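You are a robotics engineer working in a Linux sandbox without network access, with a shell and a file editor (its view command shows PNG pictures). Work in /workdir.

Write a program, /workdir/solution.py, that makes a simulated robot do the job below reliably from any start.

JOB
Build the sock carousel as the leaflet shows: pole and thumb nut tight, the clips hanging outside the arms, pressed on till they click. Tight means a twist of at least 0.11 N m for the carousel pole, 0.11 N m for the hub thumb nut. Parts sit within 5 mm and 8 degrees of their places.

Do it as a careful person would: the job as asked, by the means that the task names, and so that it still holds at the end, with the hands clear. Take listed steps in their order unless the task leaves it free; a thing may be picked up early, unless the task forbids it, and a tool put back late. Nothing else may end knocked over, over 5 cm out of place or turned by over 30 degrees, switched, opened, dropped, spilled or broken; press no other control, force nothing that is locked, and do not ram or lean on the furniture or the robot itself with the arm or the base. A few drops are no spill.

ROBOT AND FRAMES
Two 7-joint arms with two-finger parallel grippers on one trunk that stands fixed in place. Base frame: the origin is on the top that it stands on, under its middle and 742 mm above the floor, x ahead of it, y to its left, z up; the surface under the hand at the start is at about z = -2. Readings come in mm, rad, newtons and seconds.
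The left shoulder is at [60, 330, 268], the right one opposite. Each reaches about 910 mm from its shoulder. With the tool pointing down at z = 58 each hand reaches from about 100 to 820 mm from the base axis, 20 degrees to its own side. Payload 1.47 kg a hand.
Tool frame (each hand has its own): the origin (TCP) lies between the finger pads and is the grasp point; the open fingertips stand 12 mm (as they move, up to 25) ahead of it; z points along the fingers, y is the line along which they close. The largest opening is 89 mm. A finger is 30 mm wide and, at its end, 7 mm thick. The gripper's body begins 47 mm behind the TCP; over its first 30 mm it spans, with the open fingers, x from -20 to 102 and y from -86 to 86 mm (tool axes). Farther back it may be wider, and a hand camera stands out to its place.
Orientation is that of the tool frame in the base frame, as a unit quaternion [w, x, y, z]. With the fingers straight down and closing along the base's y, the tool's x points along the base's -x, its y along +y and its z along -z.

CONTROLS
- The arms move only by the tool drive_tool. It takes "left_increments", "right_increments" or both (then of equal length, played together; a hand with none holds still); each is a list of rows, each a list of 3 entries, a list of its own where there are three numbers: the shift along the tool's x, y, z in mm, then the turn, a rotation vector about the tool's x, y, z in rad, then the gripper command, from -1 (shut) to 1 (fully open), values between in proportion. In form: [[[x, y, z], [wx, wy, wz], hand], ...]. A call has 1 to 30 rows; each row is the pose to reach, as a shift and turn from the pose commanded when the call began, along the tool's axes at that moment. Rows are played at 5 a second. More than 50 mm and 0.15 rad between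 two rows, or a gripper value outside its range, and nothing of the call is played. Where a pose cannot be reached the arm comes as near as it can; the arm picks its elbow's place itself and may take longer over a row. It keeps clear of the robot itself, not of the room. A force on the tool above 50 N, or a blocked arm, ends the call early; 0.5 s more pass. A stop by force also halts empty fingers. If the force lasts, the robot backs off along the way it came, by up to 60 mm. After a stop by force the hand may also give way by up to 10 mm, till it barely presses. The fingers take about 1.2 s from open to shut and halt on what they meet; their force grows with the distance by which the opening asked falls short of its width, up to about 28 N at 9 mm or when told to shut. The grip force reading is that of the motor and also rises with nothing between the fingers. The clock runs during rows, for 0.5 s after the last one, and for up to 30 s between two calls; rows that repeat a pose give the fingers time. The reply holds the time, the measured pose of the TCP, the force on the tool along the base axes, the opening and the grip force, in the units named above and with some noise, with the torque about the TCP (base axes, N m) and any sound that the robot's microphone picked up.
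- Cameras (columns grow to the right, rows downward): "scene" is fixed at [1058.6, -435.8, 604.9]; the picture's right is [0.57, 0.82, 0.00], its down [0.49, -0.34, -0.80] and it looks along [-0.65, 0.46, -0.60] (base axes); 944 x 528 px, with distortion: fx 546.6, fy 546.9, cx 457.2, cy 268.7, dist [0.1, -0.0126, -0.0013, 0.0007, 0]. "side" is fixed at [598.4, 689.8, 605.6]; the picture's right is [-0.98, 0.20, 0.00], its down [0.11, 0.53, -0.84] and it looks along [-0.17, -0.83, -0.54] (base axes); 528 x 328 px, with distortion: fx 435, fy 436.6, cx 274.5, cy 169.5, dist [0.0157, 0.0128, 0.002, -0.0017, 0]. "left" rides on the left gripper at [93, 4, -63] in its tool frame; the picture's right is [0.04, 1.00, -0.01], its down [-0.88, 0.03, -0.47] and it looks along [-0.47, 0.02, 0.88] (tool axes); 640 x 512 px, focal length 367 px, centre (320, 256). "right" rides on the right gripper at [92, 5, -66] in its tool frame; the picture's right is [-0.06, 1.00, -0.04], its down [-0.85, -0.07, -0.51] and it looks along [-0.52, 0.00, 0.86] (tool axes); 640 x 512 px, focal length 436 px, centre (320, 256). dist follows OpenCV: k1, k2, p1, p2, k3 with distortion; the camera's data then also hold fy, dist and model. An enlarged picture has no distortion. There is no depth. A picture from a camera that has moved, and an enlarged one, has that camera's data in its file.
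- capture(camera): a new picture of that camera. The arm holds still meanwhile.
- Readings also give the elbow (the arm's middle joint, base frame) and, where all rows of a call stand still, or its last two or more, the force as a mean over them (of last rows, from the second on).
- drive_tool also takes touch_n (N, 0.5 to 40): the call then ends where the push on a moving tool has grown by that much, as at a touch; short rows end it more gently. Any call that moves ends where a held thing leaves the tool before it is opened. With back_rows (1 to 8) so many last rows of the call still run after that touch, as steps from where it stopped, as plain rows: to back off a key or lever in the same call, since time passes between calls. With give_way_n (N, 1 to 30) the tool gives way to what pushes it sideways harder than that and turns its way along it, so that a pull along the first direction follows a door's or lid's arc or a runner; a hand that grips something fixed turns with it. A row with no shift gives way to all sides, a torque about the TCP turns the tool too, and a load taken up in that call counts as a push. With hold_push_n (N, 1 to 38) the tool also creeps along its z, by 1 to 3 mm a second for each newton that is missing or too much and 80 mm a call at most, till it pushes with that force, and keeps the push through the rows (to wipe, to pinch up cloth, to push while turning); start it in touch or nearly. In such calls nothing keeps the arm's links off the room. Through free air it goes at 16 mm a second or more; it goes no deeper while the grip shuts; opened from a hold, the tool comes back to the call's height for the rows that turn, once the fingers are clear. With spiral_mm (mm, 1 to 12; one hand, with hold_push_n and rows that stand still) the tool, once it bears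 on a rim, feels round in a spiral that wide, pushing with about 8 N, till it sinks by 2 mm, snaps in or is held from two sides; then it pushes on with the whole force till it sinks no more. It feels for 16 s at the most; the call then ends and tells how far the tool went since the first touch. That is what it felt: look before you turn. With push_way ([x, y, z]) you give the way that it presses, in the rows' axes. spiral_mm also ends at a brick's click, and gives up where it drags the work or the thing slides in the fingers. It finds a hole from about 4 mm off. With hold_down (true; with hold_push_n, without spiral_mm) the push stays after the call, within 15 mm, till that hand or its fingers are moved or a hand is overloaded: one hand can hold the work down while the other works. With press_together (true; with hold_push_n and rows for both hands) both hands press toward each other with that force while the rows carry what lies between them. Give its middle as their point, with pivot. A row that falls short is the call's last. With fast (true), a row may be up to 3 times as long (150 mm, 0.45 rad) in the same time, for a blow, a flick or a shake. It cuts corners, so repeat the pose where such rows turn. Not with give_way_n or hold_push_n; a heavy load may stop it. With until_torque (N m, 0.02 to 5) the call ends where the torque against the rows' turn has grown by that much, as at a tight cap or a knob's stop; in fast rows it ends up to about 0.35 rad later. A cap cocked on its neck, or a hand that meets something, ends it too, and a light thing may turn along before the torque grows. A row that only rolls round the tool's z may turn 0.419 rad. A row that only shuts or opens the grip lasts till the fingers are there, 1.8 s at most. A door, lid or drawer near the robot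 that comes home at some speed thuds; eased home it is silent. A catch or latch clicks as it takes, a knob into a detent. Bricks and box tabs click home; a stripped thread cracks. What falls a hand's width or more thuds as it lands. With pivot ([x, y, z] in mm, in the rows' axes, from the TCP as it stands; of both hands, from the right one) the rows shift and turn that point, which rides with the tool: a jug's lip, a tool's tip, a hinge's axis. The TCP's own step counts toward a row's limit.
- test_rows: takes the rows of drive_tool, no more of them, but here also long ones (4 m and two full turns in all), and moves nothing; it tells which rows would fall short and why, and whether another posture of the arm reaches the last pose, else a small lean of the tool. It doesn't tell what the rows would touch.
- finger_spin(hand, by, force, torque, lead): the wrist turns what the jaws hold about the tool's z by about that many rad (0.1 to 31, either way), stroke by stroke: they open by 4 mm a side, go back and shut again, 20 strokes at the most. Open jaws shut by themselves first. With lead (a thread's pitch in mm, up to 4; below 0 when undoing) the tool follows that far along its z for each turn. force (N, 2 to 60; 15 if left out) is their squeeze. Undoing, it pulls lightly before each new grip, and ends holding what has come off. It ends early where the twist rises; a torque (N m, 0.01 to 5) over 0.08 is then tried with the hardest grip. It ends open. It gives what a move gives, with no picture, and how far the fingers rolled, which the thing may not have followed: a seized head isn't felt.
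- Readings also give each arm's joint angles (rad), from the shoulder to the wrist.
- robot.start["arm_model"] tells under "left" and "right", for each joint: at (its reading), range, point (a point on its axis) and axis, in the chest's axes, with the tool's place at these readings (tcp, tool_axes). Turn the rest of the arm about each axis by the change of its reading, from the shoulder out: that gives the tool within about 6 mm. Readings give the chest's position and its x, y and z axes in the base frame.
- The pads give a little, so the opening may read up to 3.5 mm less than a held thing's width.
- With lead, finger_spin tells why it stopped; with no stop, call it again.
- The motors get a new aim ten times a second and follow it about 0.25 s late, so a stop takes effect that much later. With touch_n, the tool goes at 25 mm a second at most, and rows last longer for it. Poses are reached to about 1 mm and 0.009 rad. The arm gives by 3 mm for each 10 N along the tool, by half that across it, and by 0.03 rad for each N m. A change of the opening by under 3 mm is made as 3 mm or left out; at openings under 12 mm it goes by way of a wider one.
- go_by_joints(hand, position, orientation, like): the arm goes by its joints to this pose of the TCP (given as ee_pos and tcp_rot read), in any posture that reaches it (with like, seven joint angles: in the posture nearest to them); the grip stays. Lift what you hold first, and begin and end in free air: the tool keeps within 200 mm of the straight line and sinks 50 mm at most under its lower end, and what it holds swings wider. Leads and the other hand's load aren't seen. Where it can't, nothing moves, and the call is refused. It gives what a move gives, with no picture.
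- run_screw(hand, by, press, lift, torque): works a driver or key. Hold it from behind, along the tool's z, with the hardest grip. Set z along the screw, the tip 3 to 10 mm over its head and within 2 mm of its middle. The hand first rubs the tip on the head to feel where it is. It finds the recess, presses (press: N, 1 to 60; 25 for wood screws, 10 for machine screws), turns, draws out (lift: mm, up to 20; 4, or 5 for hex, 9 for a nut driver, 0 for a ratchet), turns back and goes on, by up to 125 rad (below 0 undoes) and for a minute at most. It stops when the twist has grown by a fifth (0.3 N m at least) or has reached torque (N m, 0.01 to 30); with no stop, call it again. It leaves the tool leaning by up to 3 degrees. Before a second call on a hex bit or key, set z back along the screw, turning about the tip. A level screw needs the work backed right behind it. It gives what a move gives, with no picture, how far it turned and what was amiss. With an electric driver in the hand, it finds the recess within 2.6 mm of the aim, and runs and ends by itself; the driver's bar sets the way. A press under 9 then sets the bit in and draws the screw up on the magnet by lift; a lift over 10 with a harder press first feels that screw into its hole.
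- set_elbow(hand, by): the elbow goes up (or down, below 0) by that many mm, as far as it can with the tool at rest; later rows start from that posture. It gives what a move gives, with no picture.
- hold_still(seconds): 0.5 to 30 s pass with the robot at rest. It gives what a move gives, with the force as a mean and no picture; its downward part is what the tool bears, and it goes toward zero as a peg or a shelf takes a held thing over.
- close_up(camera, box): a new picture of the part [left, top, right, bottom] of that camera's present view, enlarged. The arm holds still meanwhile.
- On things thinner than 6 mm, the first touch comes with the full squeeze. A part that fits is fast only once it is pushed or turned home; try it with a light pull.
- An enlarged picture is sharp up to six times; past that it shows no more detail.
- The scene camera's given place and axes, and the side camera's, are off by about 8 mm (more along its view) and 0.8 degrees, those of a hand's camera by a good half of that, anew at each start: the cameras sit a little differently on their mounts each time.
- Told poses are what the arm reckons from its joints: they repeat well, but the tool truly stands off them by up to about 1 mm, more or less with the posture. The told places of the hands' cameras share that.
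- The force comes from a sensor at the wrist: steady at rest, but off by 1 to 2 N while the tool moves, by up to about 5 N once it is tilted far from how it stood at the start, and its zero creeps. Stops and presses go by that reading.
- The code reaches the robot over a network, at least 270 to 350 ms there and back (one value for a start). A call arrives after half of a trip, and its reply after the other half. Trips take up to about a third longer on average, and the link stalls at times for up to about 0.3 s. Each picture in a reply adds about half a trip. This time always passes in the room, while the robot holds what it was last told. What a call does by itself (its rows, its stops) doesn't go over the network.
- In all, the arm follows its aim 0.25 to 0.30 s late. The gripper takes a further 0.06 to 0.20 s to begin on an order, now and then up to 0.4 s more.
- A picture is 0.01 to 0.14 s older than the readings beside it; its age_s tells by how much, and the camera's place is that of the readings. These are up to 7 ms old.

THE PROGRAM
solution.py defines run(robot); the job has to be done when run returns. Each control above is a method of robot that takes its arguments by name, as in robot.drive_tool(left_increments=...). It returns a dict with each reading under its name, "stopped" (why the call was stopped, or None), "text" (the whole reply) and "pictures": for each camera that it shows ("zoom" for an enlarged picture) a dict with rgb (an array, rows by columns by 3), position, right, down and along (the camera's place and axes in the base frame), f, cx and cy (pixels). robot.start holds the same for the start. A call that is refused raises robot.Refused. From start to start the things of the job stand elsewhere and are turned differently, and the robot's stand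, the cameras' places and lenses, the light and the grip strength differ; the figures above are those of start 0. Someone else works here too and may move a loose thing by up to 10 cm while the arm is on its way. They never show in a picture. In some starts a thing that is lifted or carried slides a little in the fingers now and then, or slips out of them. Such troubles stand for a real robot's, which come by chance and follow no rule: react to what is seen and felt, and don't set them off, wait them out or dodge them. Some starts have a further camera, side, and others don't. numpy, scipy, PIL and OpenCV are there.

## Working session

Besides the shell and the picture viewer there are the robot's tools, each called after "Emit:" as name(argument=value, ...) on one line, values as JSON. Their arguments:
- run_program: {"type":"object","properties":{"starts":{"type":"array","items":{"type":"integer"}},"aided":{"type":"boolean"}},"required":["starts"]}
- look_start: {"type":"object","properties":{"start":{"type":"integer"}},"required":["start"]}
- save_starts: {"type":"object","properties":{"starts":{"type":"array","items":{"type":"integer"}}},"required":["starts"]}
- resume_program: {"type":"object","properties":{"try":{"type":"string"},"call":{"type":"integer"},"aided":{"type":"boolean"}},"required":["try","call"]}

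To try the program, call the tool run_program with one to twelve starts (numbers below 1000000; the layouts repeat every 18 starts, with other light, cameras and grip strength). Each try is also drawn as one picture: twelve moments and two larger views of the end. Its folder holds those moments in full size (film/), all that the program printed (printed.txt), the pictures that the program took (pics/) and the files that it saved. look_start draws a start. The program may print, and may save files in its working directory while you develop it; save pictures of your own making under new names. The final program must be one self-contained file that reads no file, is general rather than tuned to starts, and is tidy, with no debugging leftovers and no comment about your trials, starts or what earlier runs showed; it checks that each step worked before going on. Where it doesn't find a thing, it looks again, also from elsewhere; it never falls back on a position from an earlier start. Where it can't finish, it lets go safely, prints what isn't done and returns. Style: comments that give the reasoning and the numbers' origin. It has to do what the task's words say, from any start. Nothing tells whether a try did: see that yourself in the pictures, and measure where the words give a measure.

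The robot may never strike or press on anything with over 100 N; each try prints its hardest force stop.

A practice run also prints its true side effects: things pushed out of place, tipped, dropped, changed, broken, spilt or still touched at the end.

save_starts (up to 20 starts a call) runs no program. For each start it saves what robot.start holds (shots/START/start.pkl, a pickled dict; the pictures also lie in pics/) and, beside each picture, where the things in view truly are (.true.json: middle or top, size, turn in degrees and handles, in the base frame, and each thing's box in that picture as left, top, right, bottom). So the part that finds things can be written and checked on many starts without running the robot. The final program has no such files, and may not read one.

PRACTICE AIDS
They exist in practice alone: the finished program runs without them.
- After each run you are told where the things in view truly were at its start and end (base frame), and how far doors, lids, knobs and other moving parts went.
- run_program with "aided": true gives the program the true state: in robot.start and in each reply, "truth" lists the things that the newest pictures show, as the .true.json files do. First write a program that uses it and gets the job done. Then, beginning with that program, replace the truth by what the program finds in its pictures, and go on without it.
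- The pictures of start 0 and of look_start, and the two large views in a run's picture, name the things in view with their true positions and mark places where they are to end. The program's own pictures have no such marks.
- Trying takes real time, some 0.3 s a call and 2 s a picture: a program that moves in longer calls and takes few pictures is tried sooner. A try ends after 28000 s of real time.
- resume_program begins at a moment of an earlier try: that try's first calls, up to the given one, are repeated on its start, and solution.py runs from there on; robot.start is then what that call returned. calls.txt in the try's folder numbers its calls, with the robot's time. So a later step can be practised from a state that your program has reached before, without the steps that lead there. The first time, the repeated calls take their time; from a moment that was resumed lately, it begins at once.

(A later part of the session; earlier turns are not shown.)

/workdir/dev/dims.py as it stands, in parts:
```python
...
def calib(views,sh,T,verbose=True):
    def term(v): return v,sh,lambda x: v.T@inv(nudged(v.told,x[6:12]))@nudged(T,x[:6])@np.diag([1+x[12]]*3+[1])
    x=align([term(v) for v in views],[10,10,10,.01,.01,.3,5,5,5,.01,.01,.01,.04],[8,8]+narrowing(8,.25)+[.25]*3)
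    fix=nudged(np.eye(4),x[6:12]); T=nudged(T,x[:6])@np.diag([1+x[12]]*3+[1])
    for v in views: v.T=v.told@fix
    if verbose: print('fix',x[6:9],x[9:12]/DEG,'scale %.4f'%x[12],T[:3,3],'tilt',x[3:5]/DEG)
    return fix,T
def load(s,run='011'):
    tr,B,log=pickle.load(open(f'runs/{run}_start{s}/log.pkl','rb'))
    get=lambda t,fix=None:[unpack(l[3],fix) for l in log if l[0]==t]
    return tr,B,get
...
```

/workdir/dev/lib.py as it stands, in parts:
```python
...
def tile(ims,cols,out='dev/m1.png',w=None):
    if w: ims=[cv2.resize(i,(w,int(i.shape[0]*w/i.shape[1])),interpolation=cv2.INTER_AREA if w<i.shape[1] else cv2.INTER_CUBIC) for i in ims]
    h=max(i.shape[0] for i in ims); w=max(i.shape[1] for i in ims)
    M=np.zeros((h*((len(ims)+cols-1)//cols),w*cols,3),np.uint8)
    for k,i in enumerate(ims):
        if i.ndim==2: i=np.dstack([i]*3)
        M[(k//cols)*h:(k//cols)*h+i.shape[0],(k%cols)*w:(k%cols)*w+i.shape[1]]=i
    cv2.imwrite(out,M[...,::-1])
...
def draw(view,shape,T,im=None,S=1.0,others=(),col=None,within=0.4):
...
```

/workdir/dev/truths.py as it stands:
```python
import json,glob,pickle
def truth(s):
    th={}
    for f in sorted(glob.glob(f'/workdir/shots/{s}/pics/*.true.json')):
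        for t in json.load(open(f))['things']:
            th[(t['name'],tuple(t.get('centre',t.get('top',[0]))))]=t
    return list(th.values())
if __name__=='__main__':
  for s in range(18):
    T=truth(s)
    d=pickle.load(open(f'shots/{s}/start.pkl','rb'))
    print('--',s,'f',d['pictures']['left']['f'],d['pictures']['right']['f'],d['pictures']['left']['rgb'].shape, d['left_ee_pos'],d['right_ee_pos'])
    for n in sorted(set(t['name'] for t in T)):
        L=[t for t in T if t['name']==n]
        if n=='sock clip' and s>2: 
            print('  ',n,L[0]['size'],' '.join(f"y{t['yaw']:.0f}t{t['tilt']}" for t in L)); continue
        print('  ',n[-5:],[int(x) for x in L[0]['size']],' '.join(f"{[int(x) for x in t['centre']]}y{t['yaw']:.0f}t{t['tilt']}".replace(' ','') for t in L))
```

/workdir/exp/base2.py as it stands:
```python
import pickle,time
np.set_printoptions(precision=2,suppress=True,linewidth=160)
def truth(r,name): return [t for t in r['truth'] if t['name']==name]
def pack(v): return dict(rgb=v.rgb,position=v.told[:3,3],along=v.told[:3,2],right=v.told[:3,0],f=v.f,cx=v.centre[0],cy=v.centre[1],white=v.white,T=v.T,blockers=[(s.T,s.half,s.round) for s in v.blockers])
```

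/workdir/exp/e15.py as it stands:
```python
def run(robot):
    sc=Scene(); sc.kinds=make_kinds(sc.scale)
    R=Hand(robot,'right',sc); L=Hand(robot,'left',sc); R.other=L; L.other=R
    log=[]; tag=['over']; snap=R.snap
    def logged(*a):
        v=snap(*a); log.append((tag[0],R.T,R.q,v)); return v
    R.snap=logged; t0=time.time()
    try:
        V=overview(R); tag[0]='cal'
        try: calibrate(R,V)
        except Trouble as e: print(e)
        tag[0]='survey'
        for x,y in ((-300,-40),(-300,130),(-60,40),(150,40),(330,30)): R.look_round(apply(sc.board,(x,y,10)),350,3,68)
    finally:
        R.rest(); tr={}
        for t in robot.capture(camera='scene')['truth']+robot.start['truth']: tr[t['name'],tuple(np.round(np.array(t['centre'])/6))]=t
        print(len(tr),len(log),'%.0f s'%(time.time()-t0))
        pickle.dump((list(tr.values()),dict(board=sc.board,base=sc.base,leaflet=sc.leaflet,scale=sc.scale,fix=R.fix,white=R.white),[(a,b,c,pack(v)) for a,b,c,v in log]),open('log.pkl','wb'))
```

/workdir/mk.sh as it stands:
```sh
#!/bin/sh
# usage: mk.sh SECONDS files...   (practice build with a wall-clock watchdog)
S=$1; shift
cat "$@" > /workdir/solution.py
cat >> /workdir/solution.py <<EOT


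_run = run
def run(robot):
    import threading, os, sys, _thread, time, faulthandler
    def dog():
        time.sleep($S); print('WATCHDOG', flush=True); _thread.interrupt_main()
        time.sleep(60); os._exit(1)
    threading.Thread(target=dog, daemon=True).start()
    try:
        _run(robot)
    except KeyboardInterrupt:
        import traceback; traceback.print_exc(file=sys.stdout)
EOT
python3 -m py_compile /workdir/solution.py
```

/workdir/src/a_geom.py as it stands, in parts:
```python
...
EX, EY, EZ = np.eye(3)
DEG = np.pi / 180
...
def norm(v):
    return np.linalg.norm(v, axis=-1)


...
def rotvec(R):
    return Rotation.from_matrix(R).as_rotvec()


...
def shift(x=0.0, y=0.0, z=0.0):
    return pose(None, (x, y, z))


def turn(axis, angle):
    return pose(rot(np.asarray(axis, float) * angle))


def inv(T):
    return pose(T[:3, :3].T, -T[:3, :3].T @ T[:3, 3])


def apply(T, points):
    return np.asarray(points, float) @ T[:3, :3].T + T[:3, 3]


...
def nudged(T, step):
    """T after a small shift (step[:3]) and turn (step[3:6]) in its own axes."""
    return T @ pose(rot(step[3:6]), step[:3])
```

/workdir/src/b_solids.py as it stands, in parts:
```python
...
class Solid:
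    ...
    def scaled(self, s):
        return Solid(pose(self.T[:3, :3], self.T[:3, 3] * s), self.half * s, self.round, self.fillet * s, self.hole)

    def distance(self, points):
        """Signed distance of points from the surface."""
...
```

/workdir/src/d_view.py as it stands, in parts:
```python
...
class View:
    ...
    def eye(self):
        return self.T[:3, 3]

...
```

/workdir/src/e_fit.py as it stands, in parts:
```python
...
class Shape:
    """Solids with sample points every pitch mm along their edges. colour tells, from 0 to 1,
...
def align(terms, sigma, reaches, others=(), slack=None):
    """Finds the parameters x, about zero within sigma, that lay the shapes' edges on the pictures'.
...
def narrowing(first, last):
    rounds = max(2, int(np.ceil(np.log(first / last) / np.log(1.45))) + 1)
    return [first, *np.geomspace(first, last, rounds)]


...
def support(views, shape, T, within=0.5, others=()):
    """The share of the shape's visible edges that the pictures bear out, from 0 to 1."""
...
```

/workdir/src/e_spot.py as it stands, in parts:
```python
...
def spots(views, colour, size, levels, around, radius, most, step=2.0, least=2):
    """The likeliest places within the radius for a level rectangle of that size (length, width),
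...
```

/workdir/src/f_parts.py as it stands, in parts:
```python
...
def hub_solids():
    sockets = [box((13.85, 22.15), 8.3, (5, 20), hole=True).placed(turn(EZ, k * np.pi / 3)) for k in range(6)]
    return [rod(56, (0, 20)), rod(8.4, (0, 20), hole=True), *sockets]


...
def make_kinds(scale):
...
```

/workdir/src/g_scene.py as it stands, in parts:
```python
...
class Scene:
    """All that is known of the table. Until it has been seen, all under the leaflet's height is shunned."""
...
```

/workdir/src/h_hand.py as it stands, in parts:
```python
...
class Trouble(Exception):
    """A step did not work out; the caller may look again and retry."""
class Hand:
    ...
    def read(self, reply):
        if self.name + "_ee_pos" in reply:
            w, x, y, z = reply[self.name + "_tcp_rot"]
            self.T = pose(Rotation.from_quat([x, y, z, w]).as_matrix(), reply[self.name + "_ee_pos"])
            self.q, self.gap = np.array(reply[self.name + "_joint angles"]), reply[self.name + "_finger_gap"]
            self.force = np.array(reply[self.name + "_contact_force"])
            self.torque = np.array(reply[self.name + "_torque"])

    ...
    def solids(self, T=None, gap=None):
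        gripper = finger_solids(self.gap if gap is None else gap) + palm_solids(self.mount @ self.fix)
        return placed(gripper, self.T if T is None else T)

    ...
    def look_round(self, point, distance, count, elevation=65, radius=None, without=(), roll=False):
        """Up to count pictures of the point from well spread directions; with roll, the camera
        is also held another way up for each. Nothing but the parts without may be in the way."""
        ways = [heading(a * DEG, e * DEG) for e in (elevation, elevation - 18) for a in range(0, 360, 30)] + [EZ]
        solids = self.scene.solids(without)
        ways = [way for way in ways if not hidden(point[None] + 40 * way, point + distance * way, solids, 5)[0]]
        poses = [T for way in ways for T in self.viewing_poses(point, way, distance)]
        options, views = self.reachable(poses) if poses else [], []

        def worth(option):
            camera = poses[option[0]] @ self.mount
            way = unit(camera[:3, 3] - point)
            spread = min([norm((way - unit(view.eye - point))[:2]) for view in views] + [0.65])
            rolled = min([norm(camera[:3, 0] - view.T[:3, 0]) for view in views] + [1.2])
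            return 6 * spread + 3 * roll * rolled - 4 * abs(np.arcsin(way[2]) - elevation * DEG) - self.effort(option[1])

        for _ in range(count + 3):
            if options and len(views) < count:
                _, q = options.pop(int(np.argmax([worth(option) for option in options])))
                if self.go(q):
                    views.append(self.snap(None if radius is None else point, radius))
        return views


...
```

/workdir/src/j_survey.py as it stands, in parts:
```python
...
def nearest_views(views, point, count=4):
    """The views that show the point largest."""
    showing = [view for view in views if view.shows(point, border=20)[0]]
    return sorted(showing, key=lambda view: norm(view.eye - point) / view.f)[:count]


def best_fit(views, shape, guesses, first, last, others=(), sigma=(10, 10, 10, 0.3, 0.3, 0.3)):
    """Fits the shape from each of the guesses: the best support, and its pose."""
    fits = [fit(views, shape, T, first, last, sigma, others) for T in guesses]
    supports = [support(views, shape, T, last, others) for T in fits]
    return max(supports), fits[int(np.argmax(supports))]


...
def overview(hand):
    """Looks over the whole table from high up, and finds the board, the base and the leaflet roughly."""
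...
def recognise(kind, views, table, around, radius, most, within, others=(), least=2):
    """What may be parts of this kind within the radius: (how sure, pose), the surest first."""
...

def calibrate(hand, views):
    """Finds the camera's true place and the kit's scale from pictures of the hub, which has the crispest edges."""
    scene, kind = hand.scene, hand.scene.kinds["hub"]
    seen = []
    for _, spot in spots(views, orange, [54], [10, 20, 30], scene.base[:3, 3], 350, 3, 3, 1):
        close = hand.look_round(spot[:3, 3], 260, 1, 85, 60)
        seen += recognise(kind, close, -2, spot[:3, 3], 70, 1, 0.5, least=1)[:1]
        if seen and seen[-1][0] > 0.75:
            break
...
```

```bash
cd /workdir && python3 - <<'E'
p='src/h_hand.py'; s=open(p).read()
s=s.replace('''        solids = self.scene.solids(without)
        ways = [way''','''        solids = [s for s in self.scene.solids(without) if s.distance(point) > 0]
        ways = [way''')
open(p,'w').write(s)
E
sed -i 's#^os.chdir(./workdir.)#os.chdir("/workdir"); sys.path.insert(0,"/workdir/dev")#' dev/lib.py
./mk.sh 900 src/*_*.py exp/base2.py exp/e15.py
```

```text
(no output)
```

Emit:
run_program(starts=[36], aided=true)

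```text
start 36: the program ran to its end; ended at 113 s after 66 calls; force stops 0; side effects: none; picture: runs/024_start36/film.png
truly, at the start (base frame, mm): arm hub middle [549.0, -47.0, 18.0], turned -86.0 degrees; hub cover middle [489.0, -119.0, 14.0], turned -138.0 degrees; carousel arm middle [711.0, -226.0, 12.0], turned -165.0 degrees; carousel arm middle [545.0, -132.0, 14.0], turned 53.0 degrees; carousel arm middle [561.0, -324.0, 7.0], turned 29.0 degrees; carousel arm middle [618.0, -166.0, 27.0], turned -32.0 degrees; carousel arm middle [598.0, -188.0, 27.0], turned -30.0 degrees; carousel arm middle [510.0, -207.0, 20.0], turned 150.0 degrees; carousel pole middle [185.0, 26.0, 25.0], turned -122.0 degrees; hub thumb nut middle [380.0, -134.0, 16.0], turned 55.0 degrees; sock clip middle [362.0, 113.0, 37.0], turned 46.0 degrees; sock clip middle [327.0, 136.0, 36.0], turned 58.0 degrees; sock clip middle [284.0, 145.0, 38.0], turned 58.0 degrees; sock clip middle [266.0, 171.0, 37.0], turned 55.0 degrees; sock clip middle [221.0, 184.0, 38.0], turned 58.0 degrees; sock clip middle [190.0, 204.0, 38.0], turned 58.0 degrees
truly, at the end (base frame, mm): arm hub middle [549.0, -47.0, 18.0], turned -86.0 degrees; hub cover middle [489.0, -119.0, 14.0], turned -138.0 degrees; carousel arm middle [711.0, -226.0, 12.0], turned -165.0 degrees; carousel arm middle [545.0, -132.0, 14.0], turned 53.0 degrees; carousel arm middle [561.0, -324.0, 7.0], turned 29.0 degrees; carousel arm middle [618.0, -166.0, 27.0], turned -32.0 degrees; carousel arm middle [598.0, -188.0, 27.0], turned -30.0 degrees; carousel arm middle [510.0, -207.0, 20.0], turned 150.0 degrees; carousel pole middle [185.0, 26.0, 25.0], turned -122.0 degrees; hub thumb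 nut middle [380.0, -134.0, 16.0], turned 55.0 degrees; sock clip middle [362.0, 113.0, 37.0], turned 46.0 degrees; sock clip middle [327.0, 136.0, 36.0], turned 58.0 degrees; sock clip middle [284.0, 145.0, 38.0], turned 58.0 degrees; sock clip middle [266.0, 171.0, 37.0], turned 55.0 degrees; sock clip middle [221.0, 184.0, 38.0], turned 58.0 degrees; sock clip middle [190.0, 204.0, 38.0], turned 58.0 degrees
cal [np.float64(0.83)] 8 0.60 [4.28 1.41 3.17] [-0.19  0.08 -0.21] scale 0.995
16 31 136 s
```

```bash
cd /workdir && cat > dev/t_cal.py <<'E'
from dims import *
tr,B,get=load(36,'024'); C=get('cal')[1:]; S=get('survey'); O=get('over')
h=[t for t in tr if t['name']=='arm hub'][0]; T=shift(*h['centre'])@turn(EZ,h['yaw']*DEG)@shift(z=-9.7)
sh=Shape([s.scaled(.975) for s in hub_solids()],2.,orange)
_,T=best_fit(C,sh,[T,T@turn(EZ,.52)],3,.3)
for V in (C,C+nearest_views(S,T[:3,3],20),C+nearest_views(S+O,T[:3,3],20)):
    for v in V: v.T=v.told
    fix,T1=calib(V,sh,T); print(len(V),[round(float(support([v],sh,T1,.3)),2) for v in V[:8]])
tile([draw(v,sh,T1,within=.3) for v in C[:6]],3)
E
python3 dev/t_cal.py
```

```text
fix [ 2.45 -0.02  9.48] [-0.35  0.48  0.13] scale -0.0033 [548.59 -47.83   8.53] tilt [-0.28  0.11]
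8 [0.56, 0.82, 0.63, 0.92, 0.86, 0.0, 0.55, 0.76]
fix [3.11 0.11 8.95] [-0.35  0.35 -0.01] scale -0.0026 [548.42 -47.62   8.75] tilt [-0.27  0.13]
16 [0.56, 0.79, 0.63, 0.91, 0.86, 0.0, 0.47, 0.78]
fix [2.99 0.25 9.13] [-0.32  0.37 -0.01] scale -0.0037 [548.39 -47.63   8.68] tilt [-0.3   0.09]
20 [0.56, 0.79, 0.61, 0.89, 0.86, 0.0, 0.44, 0.78]
```

View /workdir/dev/m1.png

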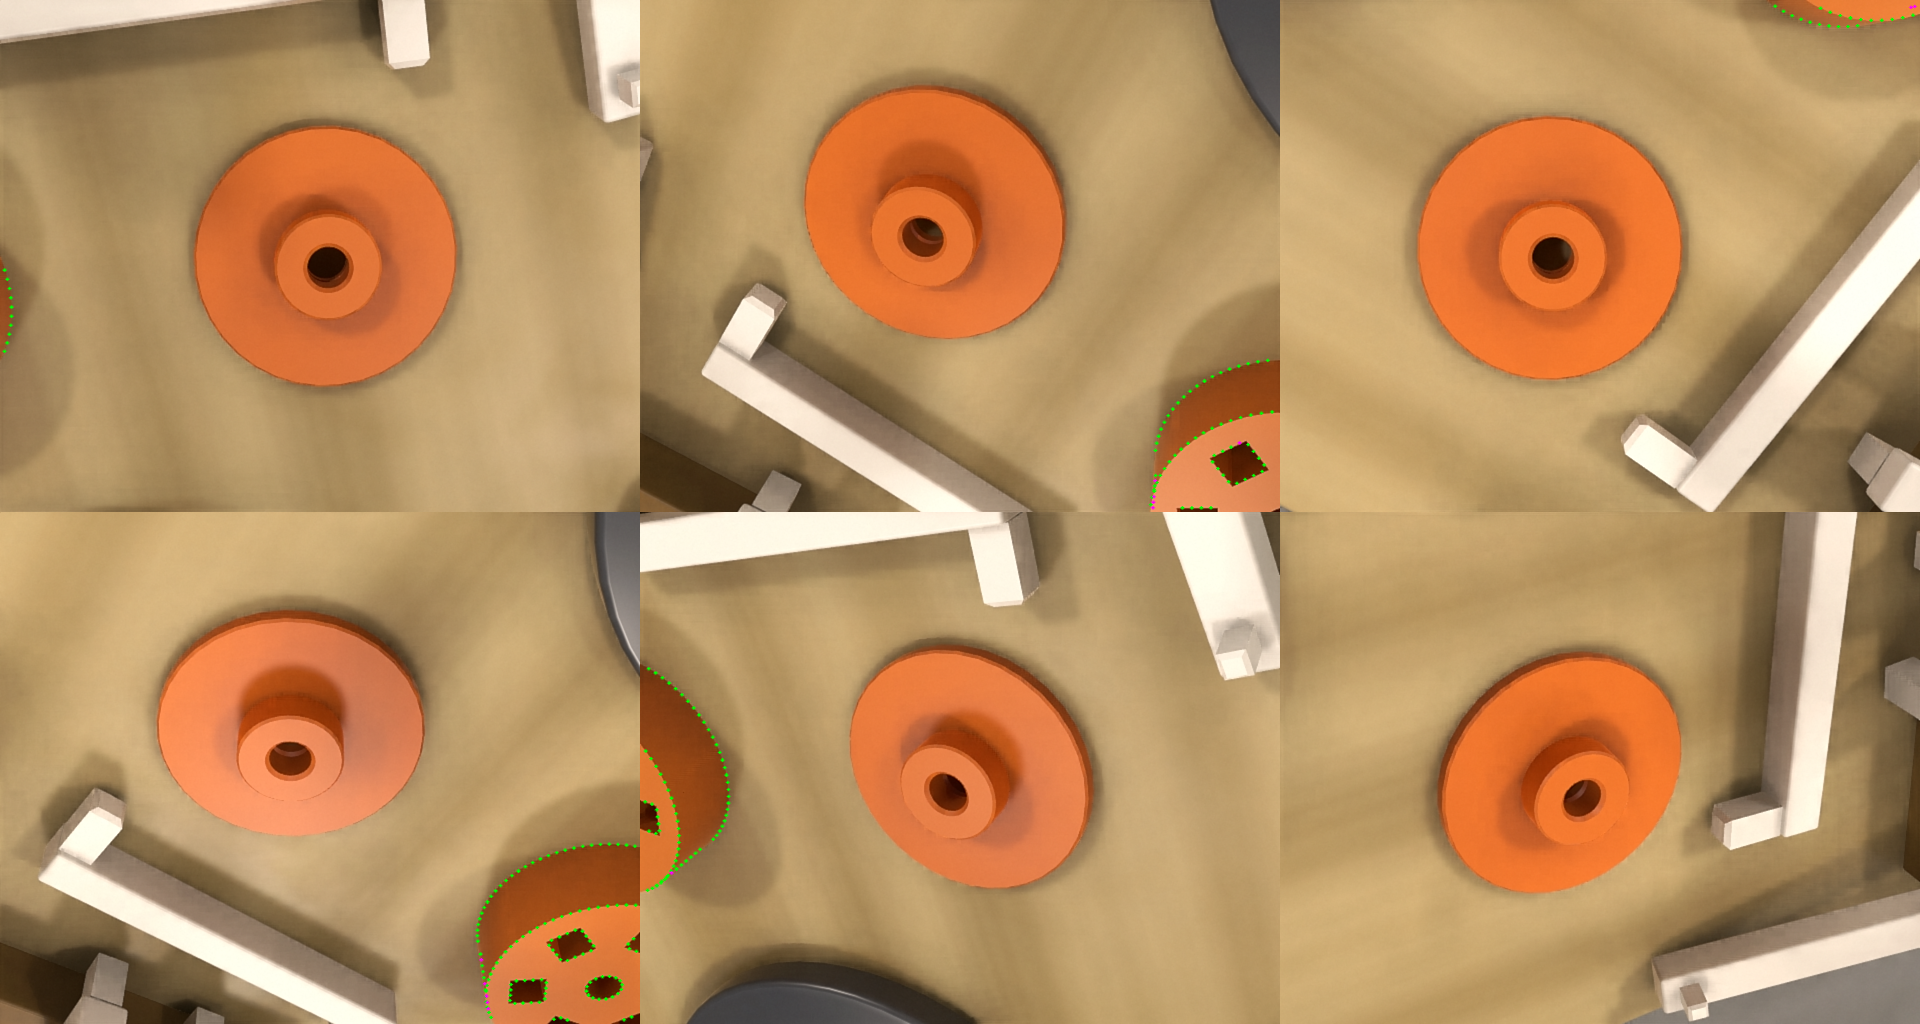

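```bash
cd /workdir && python3 - <<'E'
p='src/j_survey.py'; s=open(p).read()
a=s.index('def calibrate')
s=s[:a]+'''def find_hub(scene, views):
    """The orange disc that is most like the hub and least like the cover. The camera's true
    place is not known yet, so the pictures disagree and are judged one by one."""
    seen = []
    for _, spot in spots(views, orange, [54], [10, 20, 30], scene.base[:3, 3], 450, 3, 3):
        votes = [[(recognise(scene.kinds[name], [view], -2, spot[:3, 3], 60, 1, 0.7, least=1) + [(0, spot)])[0]
                  for name in ("hub", "cover")] for view in nearest_views(views, spot[:3, 3], 3)]
        if votes:
            seen.append((np.mean([2 * hub[0] - cover[0] for hub, cover in votes]), len(seen), votes[0][0][1]))
    print('hub', [round(float(s[0]), 2) for s in seen], end=' ')
    if not seen:
        raise Trouble("the hub is not to be seen")
    return max(seen)[2]


def calibrate(hand, views):
    """Finds the camera's true place and the kit's scale from pictures of the hub, which has the
    crispest edges. Near and far pictures tell the scale from a shift along the camera's axis."""
    scene, shape = hand.scene, hand.scene.kinds["hub"].shape
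    T, fix = find_hub(scene, views), hand.fix
    middle = apply(T, shape.middle)
    close = hand.look_round(middle, 200, 4, 70, 55, roll=True) + hand.look_round(middle, 300, 4, 50, 55, roll=True)

    def term(view):
        return view, shape, lambda x: view.T @ inv(nudged(view.T, x[6:12])) @ moved(x)

    def moved(x):
        return nudged(T, x[:6]) @ np.diag([1 + x[12]] * 3 + [1])

    for some, first in ((close, 12), (close, 5), (close + nearest_views(views, middle, 6), 0.8)):
        # The camera is told to about 5 mm and half a degree, and kits differ by some percent.
        x = align([term(view) for view in some], [15, 15, 15, 0.1, 0.1, 0.3, 5, 5, 5, 0.01, 0.01, 0.01, 0.04],
                  [first, *narrowing(first, 0.25), 0.25])
        T, fix = moved(x), nudged(fix, x[6:12])
        for view in views + close:
            view.T = view.told @ fix
    print('cal', len(close), '%.2f' % support(close, shape, T, 0.3), fix[:3, 3], rotvec(fix[:3, :3]) / DEG, 'pole %.1f' % (223 * scene.scale * norm(T[:3, 0])))
    if len(close) < 5 or support(close, shape, T, 0.3) < 0.55:
        raise Trouble("the pictures of the hub don't agree")
    hand.fix, scene.scale = fix, scene.scale * norm(T[:3, 0])
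    scene.kinds = make_kinds(scene.scale)


'''
open(p,'w').write(s)
p='exp/e15.py'; s=open(p).read()
a=s.index("        V=overview"); b=s.index("    finally")
s=s[:a]+'''        V=overview(R); tag[0]='survey'
        for x,y in ((-300,-40),(-300,130),(330,30),(150,40),(-60,40)): V+=R.look_round(apply(sc.board,(x,y,10)),350,3,68)
        tag[0]='cal'
        try: calibrate(R,V)
        except Trouble as e: print(e)
'''+s[b:]
open(p,'w').write(s)
E
./mk.sh 900 src/*_*.py exp/base2.py exp/e15.py
cat > dev/t_cal.py <<'E'
from dims import *
tr,B,get=load(36,'024'); V=get('survey',np.eye(4))+get('over',np.eye(4))
sc=Scene(); sc.kinds=make_kinds(.97); sc.base=B['base']
class H: scene=sc; fix=np.eye(4); look_round=staticmethod(lambda *a,**k: get('cal',np.eye(4))[1:6])
calibrate(H,V)
E
python3 dev/t_cal.py
```

```text
hub [0.39, 0.96, 0.02] cal 10 0.95 [ 2.9  -0.32  9.73] [-0.41  0.41 -0.02] pole 216.4
```

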